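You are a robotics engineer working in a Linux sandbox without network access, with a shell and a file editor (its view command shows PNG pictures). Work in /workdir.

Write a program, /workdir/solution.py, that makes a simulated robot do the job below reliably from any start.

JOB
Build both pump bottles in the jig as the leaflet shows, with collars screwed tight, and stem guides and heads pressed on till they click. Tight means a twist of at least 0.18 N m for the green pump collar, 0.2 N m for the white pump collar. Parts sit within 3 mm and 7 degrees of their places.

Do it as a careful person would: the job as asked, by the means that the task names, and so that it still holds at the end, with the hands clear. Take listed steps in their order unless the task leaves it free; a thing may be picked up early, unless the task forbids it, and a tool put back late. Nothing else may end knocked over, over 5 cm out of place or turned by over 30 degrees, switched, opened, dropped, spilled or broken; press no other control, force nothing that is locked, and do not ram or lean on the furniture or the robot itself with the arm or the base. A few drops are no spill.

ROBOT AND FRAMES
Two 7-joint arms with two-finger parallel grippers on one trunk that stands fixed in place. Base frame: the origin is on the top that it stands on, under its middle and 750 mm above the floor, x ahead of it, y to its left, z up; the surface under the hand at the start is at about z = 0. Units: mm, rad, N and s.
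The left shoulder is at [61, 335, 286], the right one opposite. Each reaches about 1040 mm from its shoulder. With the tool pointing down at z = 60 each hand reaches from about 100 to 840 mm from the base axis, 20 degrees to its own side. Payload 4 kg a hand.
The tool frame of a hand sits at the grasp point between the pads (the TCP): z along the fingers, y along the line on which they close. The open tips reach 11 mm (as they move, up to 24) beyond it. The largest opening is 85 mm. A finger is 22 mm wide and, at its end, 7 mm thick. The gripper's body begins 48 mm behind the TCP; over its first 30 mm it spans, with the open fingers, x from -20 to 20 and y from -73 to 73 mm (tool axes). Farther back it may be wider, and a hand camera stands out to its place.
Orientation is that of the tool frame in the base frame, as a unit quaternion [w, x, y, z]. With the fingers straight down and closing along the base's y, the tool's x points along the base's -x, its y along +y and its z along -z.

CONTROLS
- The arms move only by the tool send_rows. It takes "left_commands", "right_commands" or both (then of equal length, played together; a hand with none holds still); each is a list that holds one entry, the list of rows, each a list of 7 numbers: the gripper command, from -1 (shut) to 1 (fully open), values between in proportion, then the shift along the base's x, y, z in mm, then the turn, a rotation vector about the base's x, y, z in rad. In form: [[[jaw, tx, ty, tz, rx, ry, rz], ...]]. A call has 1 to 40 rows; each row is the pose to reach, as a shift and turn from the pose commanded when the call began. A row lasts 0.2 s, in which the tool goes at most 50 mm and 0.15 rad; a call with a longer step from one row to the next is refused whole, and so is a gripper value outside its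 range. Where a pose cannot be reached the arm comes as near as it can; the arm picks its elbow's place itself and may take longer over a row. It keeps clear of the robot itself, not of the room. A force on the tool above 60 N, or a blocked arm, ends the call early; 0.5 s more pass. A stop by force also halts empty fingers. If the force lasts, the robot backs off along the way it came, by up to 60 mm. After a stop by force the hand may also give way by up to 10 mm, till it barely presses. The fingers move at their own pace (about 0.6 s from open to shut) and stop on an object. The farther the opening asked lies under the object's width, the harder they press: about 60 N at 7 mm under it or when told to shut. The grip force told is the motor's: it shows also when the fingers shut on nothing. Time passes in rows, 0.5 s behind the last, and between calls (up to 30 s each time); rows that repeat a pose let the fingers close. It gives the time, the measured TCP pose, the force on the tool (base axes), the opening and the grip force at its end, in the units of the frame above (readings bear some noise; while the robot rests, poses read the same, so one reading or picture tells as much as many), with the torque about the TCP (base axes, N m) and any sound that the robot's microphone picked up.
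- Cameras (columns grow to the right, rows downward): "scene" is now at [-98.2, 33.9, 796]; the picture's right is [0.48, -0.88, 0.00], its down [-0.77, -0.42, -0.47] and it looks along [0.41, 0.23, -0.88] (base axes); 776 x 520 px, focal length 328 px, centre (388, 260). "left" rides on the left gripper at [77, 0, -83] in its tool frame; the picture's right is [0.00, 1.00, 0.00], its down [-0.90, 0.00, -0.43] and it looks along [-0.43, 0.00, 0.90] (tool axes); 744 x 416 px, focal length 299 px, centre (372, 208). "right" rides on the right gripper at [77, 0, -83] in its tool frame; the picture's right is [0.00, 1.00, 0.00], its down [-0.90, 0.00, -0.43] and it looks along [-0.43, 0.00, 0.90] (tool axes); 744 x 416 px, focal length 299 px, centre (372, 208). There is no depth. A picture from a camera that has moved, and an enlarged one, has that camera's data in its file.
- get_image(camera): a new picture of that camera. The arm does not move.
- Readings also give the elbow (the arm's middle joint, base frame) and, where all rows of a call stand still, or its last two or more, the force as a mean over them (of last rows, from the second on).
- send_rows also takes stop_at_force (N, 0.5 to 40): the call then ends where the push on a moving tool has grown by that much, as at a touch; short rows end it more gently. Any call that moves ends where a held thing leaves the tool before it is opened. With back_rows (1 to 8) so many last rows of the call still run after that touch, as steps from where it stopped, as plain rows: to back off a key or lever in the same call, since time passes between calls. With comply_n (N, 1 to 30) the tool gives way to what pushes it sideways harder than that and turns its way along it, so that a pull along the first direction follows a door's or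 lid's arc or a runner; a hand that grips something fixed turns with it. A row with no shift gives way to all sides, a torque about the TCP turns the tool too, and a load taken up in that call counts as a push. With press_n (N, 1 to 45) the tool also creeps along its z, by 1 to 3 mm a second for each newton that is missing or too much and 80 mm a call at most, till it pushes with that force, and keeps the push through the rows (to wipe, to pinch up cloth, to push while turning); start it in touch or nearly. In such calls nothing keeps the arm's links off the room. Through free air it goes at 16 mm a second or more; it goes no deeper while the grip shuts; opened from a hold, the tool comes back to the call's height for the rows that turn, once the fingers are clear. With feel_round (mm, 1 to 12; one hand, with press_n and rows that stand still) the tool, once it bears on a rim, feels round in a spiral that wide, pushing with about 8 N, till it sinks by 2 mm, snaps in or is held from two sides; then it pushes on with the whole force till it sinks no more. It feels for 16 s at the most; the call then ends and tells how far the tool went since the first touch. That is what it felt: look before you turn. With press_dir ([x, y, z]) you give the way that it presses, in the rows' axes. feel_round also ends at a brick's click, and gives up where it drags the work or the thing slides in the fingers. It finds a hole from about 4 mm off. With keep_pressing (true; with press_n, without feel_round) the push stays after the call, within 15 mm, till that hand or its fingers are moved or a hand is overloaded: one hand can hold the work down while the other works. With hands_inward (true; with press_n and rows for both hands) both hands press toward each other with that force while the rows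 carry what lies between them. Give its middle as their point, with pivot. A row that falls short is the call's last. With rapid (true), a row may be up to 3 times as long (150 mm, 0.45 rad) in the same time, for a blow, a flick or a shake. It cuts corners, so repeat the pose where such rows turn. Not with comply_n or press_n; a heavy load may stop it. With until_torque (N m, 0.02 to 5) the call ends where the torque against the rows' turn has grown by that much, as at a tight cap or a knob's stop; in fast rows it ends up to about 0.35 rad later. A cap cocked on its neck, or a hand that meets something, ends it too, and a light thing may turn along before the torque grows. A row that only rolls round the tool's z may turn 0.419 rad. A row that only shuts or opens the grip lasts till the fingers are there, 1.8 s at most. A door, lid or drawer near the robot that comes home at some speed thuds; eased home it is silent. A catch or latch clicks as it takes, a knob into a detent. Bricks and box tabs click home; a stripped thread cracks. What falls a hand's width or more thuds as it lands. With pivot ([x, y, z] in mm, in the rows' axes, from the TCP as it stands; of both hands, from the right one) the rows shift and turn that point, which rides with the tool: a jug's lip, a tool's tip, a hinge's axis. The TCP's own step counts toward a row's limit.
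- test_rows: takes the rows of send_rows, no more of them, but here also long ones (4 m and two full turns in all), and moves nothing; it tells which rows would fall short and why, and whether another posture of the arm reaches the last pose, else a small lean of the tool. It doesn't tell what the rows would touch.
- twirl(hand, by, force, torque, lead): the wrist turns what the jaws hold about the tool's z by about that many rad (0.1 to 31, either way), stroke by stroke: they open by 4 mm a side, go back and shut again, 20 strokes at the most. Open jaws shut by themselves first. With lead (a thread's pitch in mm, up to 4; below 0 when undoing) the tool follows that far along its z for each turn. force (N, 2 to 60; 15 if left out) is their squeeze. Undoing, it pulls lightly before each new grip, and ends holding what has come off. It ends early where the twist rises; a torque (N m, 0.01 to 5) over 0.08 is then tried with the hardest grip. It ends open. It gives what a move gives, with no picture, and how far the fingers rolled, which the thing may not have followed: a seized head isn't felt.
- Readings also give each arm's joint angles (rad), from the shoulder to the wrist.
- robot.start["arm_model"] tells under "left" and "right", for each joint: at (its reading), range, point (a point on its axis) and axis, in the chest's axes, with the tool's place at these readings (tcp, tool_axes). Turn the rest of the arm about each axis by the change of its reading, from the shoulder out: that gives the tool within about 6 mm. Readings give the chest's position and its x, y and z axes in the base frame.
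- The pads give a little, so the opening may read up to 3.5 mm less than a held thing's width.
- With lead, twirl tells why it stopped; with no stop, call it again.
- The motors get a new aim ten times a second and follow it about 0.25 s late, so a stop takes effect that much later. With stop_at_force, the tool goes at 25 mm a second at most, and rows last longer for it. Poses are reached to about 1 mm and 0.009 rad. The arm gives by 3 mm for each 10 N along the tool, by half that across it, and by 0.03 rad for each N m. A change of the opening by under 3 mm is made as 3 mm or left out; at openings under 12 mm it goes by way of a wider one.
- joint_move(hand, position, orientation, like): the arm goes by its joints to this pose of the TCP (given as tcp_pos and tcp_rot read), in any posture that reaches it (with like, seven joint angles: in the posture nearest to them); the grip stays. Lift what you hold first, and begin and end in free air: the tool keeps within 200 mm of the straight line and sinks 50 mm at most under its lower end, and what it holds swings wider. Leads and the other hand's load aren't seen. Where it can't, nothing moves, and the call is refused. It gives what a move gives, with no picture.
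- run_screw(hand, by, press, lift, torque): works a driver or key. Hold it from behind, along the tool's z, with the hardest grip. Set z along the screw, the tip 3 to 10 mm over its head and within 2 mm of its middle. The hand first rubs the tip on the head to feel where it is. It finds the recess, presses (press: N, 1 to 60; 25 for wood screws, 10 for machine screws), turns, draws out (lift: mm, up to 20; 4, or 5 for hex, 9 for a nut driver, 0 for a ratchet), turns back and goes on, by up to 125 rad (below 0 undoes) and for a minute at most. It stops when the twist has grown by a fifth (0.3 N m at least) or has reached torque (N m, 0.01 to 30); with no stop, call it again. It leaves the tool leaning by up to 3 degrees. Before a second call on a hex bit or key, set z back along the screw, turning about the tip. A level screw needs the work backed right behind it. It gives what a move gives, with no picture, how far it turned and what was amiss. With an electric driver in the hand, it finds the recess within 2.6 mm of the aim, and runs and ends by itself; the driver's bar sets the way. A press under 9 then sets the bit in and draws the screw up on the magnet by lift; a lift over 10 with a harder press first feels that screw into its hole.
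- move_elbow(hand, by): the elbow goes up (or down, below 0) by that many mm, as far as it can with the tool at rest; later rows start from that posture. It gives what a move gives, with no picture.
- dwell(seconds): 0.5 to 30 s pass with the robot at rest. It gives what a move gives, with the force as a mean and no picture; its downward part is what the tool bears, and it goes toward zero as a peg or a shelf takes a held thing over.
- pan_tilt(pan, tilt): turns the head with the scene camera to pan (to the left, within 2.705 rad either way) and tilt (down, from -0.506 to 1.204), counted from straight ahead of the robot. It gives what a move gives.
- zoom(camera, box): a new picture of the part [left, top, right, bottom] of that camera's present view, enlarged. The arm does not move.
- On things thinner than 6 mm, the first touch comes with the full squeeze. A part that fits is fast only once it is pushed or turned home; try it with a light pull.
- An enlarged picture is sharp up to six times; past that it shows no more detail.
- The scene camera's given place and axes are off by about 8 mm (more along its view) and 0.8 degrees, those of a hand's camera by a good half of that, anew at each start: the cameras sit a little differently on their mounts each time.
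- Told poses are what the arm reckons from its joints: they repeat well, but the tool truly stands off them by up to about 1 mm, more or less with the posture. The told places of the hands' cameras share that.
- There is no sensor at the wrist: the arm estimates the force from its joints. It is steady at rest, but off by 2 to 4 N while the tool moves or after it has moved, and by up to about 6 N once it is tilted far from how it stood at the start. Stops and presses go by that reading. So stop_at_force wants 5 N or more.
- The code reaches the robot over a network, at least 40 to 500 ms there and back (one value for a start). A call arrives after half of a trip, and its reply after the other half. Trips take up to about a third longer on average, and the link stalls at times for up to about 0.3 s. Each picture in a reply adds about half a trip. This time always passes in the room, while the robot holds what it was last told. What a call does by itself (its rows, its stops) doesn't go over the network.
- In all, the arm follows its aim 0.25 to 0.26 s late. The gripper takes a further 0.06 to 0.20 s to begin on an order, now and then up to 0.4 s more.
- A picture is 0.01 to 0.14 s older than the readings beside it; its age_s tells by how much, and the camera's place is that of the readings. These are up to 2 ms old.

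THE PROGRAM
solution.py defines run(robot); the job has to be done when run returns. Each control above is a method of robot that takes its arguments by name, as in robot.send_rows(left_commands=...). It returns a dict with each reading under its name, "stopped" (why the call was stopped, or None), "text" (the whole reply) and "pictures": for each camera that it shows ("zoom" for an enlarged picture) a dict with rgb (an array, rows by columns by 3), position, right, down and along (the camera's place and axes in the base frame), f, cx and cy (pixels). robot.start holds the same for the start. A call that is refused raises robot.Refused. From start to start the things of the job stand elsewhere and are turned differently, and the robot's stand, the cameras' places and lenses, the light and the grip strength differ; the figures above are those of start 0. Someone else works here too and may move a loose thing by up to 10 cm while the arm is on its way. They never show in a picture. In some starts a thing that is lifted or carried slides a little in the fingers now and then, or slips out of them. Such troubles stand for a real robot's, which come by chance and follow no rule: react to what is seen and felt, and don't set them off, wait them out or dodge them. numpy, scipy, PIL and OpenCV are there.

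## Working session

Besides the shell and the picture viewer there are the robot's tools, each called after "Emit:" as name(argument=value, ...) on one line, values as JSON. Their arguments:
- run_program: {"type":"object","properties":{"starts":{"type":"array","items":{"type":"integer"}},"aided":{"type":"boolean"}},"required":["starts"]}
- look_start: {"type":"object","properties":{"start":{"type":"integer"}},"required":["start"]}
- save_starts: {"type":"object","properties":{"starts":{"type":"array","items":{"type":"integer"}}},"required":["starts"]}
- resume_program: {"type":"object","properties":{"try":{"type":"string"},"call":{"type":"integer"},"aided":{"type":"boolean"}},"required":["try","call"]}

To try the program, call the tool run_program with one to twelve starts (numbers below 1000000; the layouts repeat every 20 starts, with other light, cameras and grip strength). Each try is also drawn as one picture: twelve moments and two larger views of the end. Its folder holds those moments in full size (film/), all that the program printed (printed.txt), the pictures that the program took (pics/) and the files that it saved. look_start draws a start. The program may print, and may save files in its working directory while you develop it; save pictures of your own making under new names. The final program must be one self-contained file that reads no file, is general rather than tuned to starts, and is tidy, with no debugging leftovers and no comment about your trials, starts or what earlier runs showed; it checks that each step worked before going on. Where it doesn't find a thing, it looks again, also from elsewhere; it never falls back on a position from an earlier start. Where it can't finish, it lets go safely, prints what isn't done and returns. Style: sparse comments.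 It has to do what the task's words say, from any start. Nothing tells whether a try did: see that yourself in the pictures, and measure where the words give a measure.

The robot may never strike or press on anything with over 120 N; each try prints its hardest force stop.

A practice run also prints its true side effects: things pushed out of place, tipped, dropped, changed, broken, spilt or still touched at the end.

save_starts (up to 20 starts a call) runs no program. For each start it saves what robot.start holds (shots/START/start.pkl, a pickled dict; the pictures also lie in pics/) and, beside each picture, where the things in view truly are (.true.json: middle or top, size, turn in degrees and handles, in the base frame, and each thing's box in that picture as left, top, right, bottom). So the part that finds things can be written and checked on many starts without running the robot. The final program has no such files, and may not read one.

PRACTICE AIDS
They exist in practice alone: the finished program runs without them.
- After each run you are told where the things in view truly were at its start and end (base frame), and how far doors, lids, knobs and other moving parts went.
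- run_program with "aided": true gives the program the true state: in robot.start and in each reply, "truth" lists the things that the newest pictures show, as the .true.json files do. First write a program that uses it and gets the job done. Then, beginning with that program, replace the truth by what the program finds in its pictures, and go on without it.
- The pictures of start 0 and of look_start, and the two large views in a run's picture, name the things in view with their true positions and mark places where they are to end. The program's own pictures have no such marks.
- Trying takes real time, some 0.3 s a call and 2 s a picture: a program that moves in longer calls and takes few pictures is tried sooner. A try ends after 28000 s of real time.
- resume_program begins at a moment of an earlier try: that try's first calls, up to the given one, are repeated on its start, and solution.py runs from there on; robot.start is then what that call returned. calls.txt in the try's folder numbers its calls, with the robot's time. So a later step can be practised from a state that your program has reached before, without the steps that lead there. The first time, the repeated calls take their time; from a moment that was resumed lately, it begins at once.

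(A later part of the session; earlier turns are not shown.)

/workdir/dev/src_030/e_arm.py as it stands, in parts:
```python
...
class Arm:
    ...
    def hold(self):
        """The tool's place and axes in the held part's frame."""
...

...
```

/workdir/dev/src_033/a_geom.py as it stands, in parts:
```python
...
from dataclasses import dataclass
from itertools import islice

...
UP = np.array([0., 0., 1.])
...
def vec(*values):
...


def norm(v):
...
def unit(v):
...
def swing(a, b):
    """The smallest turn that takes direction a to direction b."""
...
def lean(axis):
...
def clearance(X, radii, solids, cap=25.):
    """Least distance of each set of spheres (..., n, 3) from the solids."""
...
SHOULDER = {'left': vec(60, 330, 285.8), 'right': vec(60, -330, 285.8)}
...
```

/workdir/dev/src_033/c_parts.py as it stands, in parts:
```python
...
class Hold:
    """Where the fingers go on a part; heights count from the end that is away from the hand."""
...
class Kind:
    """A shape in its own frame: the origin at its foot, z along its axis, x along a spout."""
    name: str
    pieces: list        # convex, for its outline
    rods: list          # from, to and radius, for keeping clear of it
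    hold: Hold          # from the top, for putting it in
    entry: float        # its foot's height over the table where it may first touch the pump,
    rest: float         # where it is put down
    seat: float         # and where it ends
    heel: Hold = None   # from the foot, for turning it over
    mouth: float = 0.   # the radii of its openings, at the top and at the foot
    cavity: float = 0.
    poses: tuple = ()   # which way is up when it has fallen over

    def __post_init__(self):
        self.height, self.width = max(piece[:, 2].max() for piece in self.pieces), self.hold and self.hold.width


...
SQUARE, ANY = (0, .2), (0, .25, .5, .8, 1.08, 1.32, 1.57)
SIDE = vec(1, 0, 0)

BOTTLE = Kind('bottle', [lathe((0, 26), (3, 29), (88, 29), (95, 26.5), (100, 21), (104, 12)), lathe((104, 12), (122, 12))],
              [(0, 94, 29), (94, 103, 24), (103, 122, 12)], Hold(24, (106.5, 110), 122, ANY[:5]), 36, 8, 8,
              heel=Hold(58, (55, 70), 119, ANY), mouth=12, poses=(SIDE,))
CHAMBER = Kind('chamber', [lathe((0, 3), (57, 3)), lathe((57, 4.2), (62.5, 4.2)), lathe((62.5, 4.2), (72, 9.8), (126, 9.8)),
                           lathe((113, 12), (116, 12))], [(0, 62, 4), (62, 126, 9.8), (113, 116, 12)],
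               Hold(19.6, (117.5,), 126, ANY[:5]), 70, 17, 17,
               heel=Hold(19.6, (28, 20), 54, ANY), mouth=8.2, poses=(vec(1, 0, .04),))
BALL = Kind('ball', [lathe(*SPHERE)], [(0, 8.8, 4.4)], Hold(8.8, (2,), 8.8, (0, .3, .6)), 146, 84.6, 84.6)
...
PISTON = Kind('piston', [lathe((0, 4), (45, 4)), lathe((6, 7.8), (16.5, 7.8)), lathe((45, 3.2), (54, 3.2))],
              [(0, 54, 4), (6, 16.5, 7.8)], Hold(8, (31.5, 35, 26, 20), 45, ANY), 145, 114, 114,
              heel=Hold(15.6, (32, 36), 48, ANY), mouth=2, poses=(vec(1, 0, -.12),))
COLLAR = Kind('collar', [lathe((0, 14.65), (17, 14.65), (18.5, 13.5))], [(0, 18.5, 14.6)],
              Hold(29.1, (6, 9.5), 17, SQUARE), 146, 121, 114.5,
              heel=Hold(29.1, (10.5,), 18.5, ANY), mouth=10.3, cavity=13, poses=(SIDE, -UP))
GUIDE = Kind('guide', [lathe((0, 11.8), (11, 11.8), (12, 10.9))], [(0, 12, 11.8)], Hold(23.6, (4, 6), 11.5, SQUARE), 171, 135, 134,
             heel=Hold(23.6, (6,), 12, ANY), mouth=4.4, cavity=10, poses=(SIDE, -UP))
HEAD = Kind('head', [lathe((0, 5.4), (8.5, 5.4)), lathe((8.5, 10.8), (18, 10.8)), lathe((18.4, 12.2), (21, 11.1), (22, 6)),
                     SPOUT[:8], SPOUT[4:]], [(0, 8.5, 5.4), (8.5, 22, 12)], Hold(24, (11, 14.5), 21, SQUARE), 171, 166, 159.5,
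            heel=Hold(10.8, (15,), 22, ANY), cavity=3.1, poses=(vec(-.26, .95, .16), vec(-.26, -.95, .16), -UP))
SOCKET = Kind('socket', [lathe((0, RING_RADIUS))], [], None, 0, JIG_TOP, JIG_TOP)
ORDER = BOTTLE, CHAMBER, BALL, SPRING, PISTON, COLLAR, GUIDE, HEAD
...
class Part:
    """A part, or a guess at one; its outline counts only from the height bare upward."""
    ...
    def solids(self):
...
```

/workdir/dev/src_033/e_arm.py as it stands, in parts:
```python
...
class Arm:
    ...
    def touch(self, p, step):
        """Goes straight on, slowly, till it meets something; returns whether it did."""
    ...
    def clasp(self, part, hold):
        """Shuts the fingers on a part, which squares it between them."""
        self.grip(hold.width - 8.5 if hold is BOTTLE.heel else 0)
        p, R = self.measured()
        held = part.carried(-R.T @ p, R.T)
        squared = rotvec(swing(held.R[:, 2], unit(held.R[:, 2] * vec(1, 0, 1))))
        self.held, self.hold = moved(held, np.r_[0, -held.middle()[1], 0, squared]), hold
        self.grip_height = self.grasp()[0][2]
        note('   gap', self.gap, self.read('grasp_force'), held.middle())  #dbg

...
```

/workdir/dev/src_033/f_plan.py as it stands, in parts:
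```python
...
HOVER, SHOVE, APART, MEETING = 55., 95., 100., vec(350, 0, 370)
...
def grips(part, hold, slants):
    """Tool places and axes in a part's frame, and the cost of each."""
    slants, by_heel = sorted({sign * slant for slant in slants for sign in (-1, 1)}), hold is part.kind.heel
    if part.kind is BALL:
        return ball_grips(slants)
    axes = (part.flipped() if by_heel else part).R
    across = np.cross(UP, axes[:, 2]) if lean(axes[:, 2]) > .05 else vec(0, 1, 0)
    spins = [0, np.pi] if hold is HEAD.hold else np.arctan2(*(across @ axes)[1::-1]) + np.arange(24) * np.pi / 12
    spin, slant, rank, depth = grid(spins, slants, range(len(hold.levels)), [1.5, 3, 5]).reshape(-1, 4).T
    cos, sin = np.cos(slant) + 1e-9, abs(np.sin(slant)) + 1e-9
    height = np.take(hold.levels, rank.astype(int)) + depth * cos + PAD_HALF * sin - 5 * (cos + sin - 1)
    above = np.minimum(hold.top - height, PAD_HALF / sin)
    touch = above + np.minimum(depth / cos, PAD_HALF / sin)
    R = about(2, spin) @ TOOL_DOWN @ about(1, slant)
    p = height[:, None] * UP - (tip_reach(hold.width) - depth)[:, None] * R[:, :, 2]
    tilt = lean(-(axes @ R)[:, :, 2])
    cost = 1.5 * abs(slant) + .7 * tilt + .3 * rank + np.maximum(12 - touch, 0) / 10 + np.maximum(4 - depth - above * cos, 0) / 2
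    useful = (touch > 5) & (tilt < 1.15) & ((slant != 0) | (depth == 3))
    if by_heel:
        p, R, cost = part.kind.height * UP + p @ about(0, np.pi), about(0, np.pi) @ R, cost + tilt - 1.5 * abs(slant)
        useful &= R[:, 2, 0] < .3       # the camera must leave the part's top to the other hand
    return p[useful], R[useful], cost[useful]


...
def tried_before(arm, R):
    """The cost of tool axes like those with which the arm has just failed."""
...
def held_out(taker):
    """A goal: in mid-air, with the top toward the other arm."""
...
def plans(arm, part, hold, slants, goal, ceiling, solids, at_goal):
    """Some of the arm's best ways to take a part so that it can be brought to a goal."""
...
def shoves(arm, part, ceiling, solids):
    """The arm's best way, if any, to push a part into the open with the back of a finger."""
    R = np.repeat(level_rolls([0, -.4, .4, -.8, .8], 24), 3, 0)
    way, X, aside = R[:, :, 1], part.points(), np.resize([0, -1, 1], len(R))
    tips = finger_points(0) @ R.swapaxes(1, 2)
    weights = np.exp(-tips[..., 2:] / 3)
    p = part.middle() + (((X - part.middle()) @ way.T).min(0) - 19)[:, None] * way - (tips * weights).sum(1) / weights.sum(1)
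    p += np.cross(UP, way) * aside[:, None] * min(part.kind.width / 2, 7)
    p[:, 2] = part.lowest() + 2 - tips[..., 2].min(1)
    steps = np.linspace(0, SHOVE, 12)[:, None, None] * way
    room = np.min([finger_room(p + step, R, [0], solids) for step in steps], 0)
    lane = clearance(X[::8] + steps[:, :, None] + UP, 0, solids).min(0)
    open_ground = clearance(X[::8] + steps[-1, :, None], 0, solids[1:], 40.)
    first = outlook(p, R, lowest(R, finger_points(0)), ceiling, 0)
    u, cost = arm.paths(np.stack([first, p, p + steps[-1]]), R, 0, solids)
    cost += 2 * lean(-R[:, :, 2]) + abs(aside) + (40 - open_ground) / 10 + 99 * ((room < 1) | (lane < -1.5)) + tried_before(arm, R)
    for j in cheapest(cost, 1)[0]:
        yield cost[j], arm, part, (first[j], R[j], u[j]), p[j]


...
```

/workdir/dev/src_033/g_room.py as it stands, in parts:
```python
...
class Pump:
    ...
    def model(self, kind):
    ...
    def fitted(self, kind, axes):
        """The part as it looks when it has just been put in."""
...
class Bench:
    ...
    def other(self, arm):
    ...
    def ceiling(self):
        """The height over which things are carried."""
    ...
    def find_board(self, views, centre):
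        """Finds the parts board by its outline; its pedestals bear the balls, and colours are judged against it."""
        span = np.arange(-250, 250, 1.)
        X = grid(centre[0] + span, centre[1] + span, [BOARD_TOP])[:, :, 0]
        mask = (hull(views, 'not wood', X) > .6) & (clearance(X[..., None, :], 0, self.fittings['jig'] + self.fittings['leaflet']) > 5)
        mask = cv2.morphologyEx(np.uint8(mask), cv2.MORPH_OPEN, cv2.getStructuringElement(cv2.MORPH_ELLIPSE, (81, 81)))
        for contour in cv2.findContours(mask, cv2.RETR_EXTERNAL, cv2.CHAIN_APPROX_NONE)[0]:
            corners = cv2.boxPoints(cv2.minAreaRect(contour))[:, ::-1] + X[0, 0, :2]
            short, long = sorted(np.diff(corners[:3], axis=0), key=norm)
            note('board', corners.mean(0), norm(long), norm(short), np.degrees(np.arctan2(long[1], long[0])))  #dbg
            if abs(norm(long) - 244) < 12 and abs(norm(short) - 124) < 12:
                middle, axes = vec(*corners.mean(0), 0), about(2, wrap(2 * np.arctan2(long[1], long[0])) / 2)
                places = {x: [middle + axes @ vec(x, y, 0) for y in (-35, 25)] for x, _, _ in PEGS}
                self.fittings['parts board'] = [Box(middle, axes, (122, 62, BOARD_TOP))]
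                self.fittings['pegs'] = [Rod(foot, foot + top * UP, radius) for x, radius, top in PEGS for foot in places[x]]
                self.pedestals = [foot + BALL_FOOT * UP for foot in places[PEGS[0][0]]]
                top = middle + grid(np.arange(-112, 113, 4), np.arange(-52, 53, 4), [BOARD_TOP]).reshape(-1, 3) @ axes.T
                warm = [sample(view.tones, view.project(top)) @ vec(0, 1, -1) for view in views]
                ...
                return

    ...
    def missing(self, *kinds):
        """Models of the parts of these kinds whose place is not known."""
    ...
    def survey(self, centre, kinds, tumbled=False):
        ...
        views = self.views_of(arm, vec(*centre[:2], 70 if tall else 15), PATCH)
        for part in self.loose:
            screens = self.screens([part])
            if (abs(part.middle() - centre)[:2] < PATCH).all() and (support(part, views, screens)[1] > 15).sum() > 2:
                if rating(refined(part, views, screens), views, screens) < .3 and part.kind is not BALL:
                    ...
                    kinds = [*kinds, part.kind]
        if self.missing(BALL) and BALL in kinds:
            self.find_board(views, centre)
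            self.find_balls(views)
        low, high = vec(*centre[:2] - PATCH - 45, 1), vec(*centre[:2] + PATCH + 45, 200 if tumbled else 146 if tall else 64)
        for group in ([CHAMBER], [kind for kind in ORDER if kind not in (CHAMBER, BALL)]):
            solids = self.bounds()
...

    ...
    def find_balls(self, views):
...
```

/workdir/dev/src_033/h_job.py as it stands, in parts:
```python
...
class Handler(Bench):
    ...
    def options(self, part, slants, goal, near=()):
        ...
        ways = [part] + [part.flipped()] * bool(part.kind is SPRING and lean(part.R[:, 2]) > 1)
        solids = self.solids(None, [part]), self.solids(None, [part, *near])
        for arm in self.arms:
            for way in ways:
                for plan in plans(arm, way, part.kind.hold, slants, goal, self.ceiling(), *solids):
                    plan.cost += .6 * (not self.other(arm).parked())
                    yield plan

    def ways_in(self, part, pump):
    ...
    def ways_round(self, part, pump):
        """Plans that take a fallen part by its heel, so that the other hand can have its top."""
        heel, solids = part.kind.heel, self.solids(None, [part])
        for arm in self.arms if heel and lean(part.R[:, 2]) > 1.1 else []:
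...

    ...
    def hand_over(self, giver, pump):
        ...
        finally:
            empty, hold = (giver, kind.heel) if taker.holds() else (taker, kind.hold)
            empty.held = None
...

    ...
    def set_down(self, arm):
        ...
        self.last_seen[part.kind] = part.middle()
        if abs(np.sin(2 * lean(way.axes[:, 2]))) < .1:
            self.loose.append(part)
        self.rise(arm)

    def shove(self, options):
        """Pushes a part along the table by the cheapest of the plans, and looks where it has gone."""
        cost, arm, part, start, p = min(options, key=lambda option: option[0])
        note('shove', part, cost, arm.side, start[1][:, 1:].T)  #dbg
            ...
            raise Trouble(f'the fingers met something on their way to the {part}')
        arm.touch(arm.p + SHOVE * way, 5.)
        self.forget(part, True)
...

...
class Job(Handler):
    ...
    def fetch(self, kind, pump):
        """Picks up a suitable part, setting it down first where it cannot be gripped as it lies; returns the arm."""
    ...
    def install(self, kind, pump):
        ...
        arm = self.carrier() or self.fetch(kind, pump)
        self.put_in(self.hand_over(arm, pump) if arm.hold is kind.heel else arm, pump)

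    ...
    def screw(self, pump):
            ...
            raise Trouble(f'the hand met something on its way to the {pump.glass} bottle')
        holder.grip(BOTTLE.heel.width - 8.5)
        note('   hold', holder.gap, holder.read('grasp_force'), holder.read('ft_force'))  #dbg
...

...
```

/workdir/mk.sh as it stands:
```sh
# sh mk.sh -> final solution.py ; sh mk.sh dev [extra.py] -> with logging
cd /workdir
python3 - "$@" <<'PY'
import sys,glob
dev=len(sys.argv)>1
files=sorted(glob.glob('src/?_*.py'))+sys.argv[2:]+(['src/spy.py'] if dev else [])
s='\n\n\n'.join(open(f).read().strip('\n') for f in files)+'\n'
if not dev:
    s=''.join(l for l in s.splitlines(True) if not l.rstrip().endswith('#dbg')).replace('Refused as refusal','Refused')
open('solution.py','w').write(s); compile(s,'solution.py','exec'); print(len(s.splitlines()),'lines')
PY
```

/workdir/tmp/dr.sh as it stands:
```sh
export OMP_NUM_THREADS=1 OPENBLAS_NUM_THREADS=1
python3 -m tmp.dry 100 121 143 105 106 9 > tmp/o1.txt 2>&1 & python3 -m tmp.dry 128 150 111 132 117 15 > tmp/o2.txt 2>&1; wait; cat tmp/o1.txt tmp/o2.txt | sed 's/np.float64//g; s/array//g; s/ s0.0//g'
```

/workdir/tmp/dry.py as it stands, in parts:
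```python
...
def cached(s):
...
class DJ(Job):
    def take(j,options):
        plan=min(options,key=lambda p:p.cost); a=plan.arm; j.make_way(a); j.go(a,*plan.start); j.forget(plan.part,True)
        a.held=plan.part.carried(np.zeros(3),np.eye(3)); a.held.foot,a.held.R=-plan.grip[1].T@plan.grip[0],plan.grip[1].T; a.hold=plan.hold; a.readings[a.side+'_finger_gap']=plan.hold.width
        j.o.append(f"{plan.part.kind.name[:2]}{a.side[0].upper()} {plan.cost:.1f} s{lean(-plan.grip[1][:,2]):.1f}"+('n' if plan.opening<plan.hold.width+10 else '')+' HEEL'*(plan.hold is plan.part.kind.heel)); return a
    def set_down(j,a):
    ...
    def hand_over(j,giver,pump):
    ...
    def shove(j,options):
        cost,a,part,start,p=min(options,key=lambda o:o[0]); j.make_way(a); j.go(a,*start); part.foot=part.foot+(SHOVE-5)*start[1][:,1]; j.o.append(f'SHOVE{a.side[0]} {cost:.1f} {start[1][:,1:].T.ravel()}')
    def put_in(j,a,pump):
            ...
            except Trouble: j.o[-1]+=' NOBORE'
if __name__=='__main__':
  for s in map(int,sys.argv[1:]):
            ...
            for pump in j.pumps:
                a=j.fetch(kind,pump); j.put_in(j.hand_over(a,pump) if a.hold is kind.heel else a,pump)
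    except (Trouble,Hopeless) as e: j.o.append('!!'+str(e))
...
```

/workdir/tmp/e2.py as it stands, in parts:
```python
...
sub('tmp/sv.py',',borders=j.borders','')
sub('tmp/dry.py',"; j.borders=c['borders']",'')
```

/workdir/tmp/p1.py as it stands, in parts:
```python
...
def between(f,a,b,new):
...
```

```bash
cd /workdir; cat > tmp/e36.py <<'EOF'
from tmp.p1 import *
C,D,E,F,G,H=['src/'+n+'.py' for n in 'c_parts d_fit e_arm f_plan g_room h_job'.split()]
sub(C,"    heel: Hold = None   # from the foot, for turning it over","    heels: tuple = ()   # holds from the foot, for turning it over")
sub(C,"SIDE = vec(1, 0, 0)\n","SIDE = vec(1, 0, 0)\nBELLY = Hold(58, (55, 70), 119, ANY)\n")
sub(C,"heel=Hold(58, (55, 70), 119, ANY),","heels=(BELLY,),")
sub(C,"heel=Hold(19.6, (28, 20), 54, ANY),","heels=(Hold(19.6, (28, 20), 54, ANY), Hold(6, (76, 96), 126, ANY[4:])),")
sub(C,"heel=Hold(15.6, (32, 36), 48, ANY),","heels=(Hold(15.6, (32, 36), 48, ANY),),")
sub(C,"heel=Hold(29.1, (10.5,), 18.5, ANY),","heels=(Hold(29.1, (10.5,), 18.5, ANY),),")
sub(C,"heel=Hold(23.6, (6,), 12, ANY),","heels=(Hold(23.6, (6,), 12, ANY),),")
sub(C,"heel=Hold(10.8, (15,), 22, ANY),","heels=(Hold(10.8, (15,), 22, ANY),),")
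sub(E,"hold is BOTTLE.heel","hold is BELLY")
sub(F,"hold is part.kind.heel","hold is not part.kind.hold")
sub(F,"np.maximum(4 - depth - above * cos, 0) / 2","np.maximum(4 - depth - above * cos, 0) ** 2 / 2")
between(H,"        heel, solids = part.kind.heel","    def take(",'''        solids = self.solids(None, [part])
        for arm, heel in product(self.arms, part.kind.heels if lean(part.R[:, 2]) > 1.1 else ()):
            for plan in plans(arm, part, heel, heel.slants, held_out(self.other(arm)), self.ceiling(), solids, solids):
                plan.cost += 4 + norm(SHOULDER[self.other(arm).side][:2] - pump.axis) / 300 + 2 * part.kind.heels.index(heel)
                yield plan

''')
sub('src/a_geom.py',"import islice","import islice, product")
sub(H,"(giver, kind.heel) if","(giver, giver.hold) if")
sub(H,"if arm.hold is kind.heel else arm, pump)","if arm.hold in kind.heels else arm, pump)")
sub(H,"BOTTLE.heel.width","BELLY.width")
sub(H,"        if abs(np.sin(2 * lean(way.axes[:, 2]))) < .1:\n","        if lean(way.axes[:, 2]) < .05:\n")
# board in every survey
sub(G,'''        if self.missing(BALL) and BALL in kinds:
            self.find_board(views, centre)
            self.find_balls(views)
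''','''        if self.missing(BALL) and BALL in kinds:
            self.find_balls(views)
''')
sub(G,"PATCH)\n        for part in self.loose:\n","PATCH)\n        self.find_board(views, centre)\n        for part in self.loose:\n")
sub(G,"if abs(norm(long) - 244) < 12 and abs(norm(short) - 124) < 12:","if abs(norm(long) - 244) < 12 and abs(norm(short) - 124) < 12 and corners[:, 1].mean() < self.jig[1]:")
# shoves
sub(F,'''    lane = clearance(X[::8] + steps[:, :, None] + UP, 0, solids).min(0)
''','''    lane = clearance(X[::8] + steps[:, :, None] + UP, 0, solids).min(0)
    snags = [solid for solid in solids if isinstance(solid, Rod)]
    snagged = clearance(X[::8] + steps[1:, :, None], 0, snags).min(0) < 5
''')
sub(F,'''    cost += 2 * lean(-R[:, :, 2]) + abs(aside) + (40 - open_ground) / 10 + 99 * ((room < 1) | (lane < -1.5)) + tried_before(arm, R)
''','''    cost += 2 * lean(-R[:, :, 2]) + abs(aside) + (40 - open_ground) / 10 + 4 * snagged + tried_before(arm, R)
    cost += 99 * ((room < 1) | (lane < -1.5))
''')
sub(F,"(first[j], R[j], u[j]), p[j]\n","(first[j], R[j], u[j]), p[j], SHOVE / (1 + snagged[j])\n")
sub(F,'''to push a part into the open with the back of a finger."""''','''to push a part into the open with the back of a finger; only half as far where it may snag."""''')
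sub(H,"cost, arm, part, start, p = min(","cost, arm, part, start, p, length = min(")
sub(H,"arm.touch(arm.p + SHOVE * way, 5.)","arm.touch(arm.p + length * way, 5.)")
T='tmp/dry.py'
sub(T,"plan.hold is plan.part.kind.heel","plan.hold in plan.part.kind.heels")
sub(T,"a.hold is kind.heel","a.hold in kind.heels")
sub('tmp/dry2.py',"a.hold is kind.heel","a.hold in kind.heels")
sub(T,"cost,a,part,start,p=min","cost,a,part,start,p,L=min")
sub(T,"(SHOVE-5)","(L-5)"); sub(T,"{cost:.1f} {start[1][:,1:]","{cost:.1f} L{L} {start[1][:,1:]")
EOF
python3 -m tmp.e36; cat > tmp/d5.py <<'EOF'
from tmp.dry import *
m.note=lambda *a:None
rng=np.random.default_rng(1)
def trial(s,kind,pump,foot,R,tag=''):
    j=cached(s); j.__class__=DJ; j.o=[]; t=time.time(); pump=j.pumps[pump]; step=ORDER.index(kind)
    for p in j.pumps: p.parts.update({k:p.fitted(k,j.spout_axes) for k in ORDER[:step]})
    j.loose=[p for p in j.loose if ORDER.index(p.kind)>step]
    part=Part(kind,pump.model(kind).colour,foot,R); j.loose.append(part); j.hunt=lambda *a:None
    try:
        a=j.fetch(kind,pump); j.o[-1]+=' w%.0f lvl%.0f'%(a.hold.width,a.grip_height); j.put_in(j.hand_over(a,pump) if a.hold in kind.heels else a,pump)
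    except (Trouble,Hopeless) as e: j.o.append('!!'+str(e))
    print(s,kind.name,foot.round(),' | '.join(j.o),round(time.time()-t),flush=True)
if __name__=='__main__':
    trial(111,CHAMBER,1,vec(331.9,328.9,13.2),swing(UP,unit(vec(.11,.99,.04))))
    trial(150,PISTON,1,vec(206.7,183.7,9.71),swing(UP,unit(vec(.64,-.76,-.12))))
    trial(132,PISTON,1,vec(325.4,220.5,9.71),swing(UP,unit(vec(-.5,.87,-.12))))
EOF
python3 -m tmp.d5
```

```text
111 chamber [332. 329.  13.] chL 11.7 s1.6 HEEL w6 lvl0 PASS 0.4 s0.0 ang1.6 n24 1s 2
150 piston [207. 184.  10.] piR 7.3 s1.6 HEEL w16 lvl0 PASS 0.3 s0.0 ang1.6 n23 1s 4
132 piston [325. 220.  10.] piR 5.7 s1.8 HEEL w16 lvl0 PASS 0.9 s0.2 ang1.8 n24 1s 4
```

```bash
cd /workdir; bash tmp/dr.sh | sed 's/boR [0-9. s]*| //g; s/boL [0-9. s]*| //g; s/ch[LR] [0-9. s]*| //g'
```

```text
100 tidied 11 | baR 3.9 | baR 3.2 | spL 3.6 s0.3 | spR 0.8 | piL 3.5 s0.3 | piR 0.9 | coR 8.2 | coR 0.3 | guR 3.1 s0.2 | guR 2.3 s0.2 | heR 2.7 s0.2 | heR 0.3 87
121 tidied 0 | baL 3.3 | baR 3.8 | spR 0.6 | spR 4.4 s1.6 | piR 0.2 | piR 0.2 | coR 1.4 s0.3 ASIDE[237. -90.] | coR 1.1 s0.2 | coR 0.2 | guR 1.5 s0.2 | guR 0.9 | heL 1.7 | heL 1.1n 75
143 tidied 6 | baR 4.5 | baR 3.3 | spR 0.9 s0.3 | spL 6.0 s1.1 | piR 1.4 s0.3 | piR 0.3 | coL 1.6 s0.2 | coL 0.9 s0.2 | guR 2.2 s0.2 | guR 1.0 | heL 2.0 | heL 1.3 84
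105 tidied 9 | baL 3.2 | baL 3.3 | spL 0.3 | spL 0.3 | piL 0.3 | piL 0.1 | coL 1.5 s0.2 | coL 0.5 | guL 1.1 | guL 1.0 | heL 0.9 | heL 0.5 91
106 tidied 5 | baL 3.4 | baR 3.9 | spR 0.2 | spR 4.5 s1.3 | piR 0.2 | piL 3.9 s1.1 | coL 1.5 s0.3 ASIDE[378. -90.] | coL 0.5 | coL 0.2 | guL 1.1 | guL 1.0 | heL 0.7 | heL 0.5 76
9 guR 4.3 s0.3 ASIDE[218. -70.] | tidied 11 | baL 3.2 | baR 3.8 | spR 0.1 | spR 0.2 | piR 0.1 | piR 0.3 | coR 0.3 | coR 0.2 | guR 1.6 s0.2 | guR 1.0 | heR 2.9 | heR 0.3 91
128 coR 1.8 ASIDE[438. 210.] | tidied 25 | baL 3.2 | baR 3.8 | spR 0.2 | spR 8.3 s1.1n | piR 0.2 | piR 4.2 s1.1 | coR 0.3 | coR 1.5 s0.3 ASIDE[218. -90.] | coR 1.0 s0.2 | guR 1.1 | guR 1.0 | heR 0.6 | heR 0.6 81
150 SHOVEr 3.7 L95.0 [-1. -0.  0.  0.  0. -1.] | tidied 20 | baL 3.9 | baR 3.9 | spR 0.9 s0.3 | spL 4.3 s1.1 | piL 0.3 | piR 5.6 s1.3 | coL 1.1 | coL 1.4 ASIDE[238. -40.] | coL 0.4 | guL 1.1 | guL 1.8 s0.3 ASIDE[338. -40.] | guL 1.2 | heL 0.7 | heL 3.0 87
111 coR 2.7 s0.2 ASIDE[218. -70.] | guR 2.0 ASIDE[438. 230.] | tidied 5 | baL 3.2 | baR 3.8 | spR 0.2 | spR 3.4 s1.3 | piR 0.2 | piR 0.2 | coR 2.6 s0.2 | coR 0.9 s0.2 | guR 2.2 s0.5 ASIDE[338. -90.] | guR 2.0 s0.2 | guR 1.4 s0.2 | heR 0.4 | heR 0.3 86
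132 tidied 14 | baR 3.8 | baR 3.2 | spL 3.2 s0.3 | spR 6.0 s1.3 | piL 3.3 s0.3 | piR 0.8 | coR 7.3 | coR 0.3 | guL 6.5 s0.2 | guR 1.6 | heR 5.4 s0.2 | heR 1.2 ASIDE[378. -70.] | heR 0.9 s0.2 99
117 coL 2.3 ASIDE[438. 210.] | tidied 3 | baL 3.6 | baR 3.8 | spR 0.2 | spR 0.2 | piR 0.2 | piR 0.2 | coR 0.4 | coR 0.2 | guR 1.0 | guR 0.9 | heR 0.5 | heR 0.3 82
15 tidied 8 | baL 3.2 | baR 3.8 | spR 0.2 | spR 0.4 | piR 0.2 | piR 0.3 | coR 2.2 | coR 0.7 | guR 1.0 | guR 1.8 s0.3 ASIDE[437. 209.] | guR 0.9 | heR 1.7 | heR 1.7 s0.2 91
```

```bash
cd /workdir; rm -rf dev/src_034; cp -r src dev/src_034; sh mk.sh dev
```

```text
2347 lines
```

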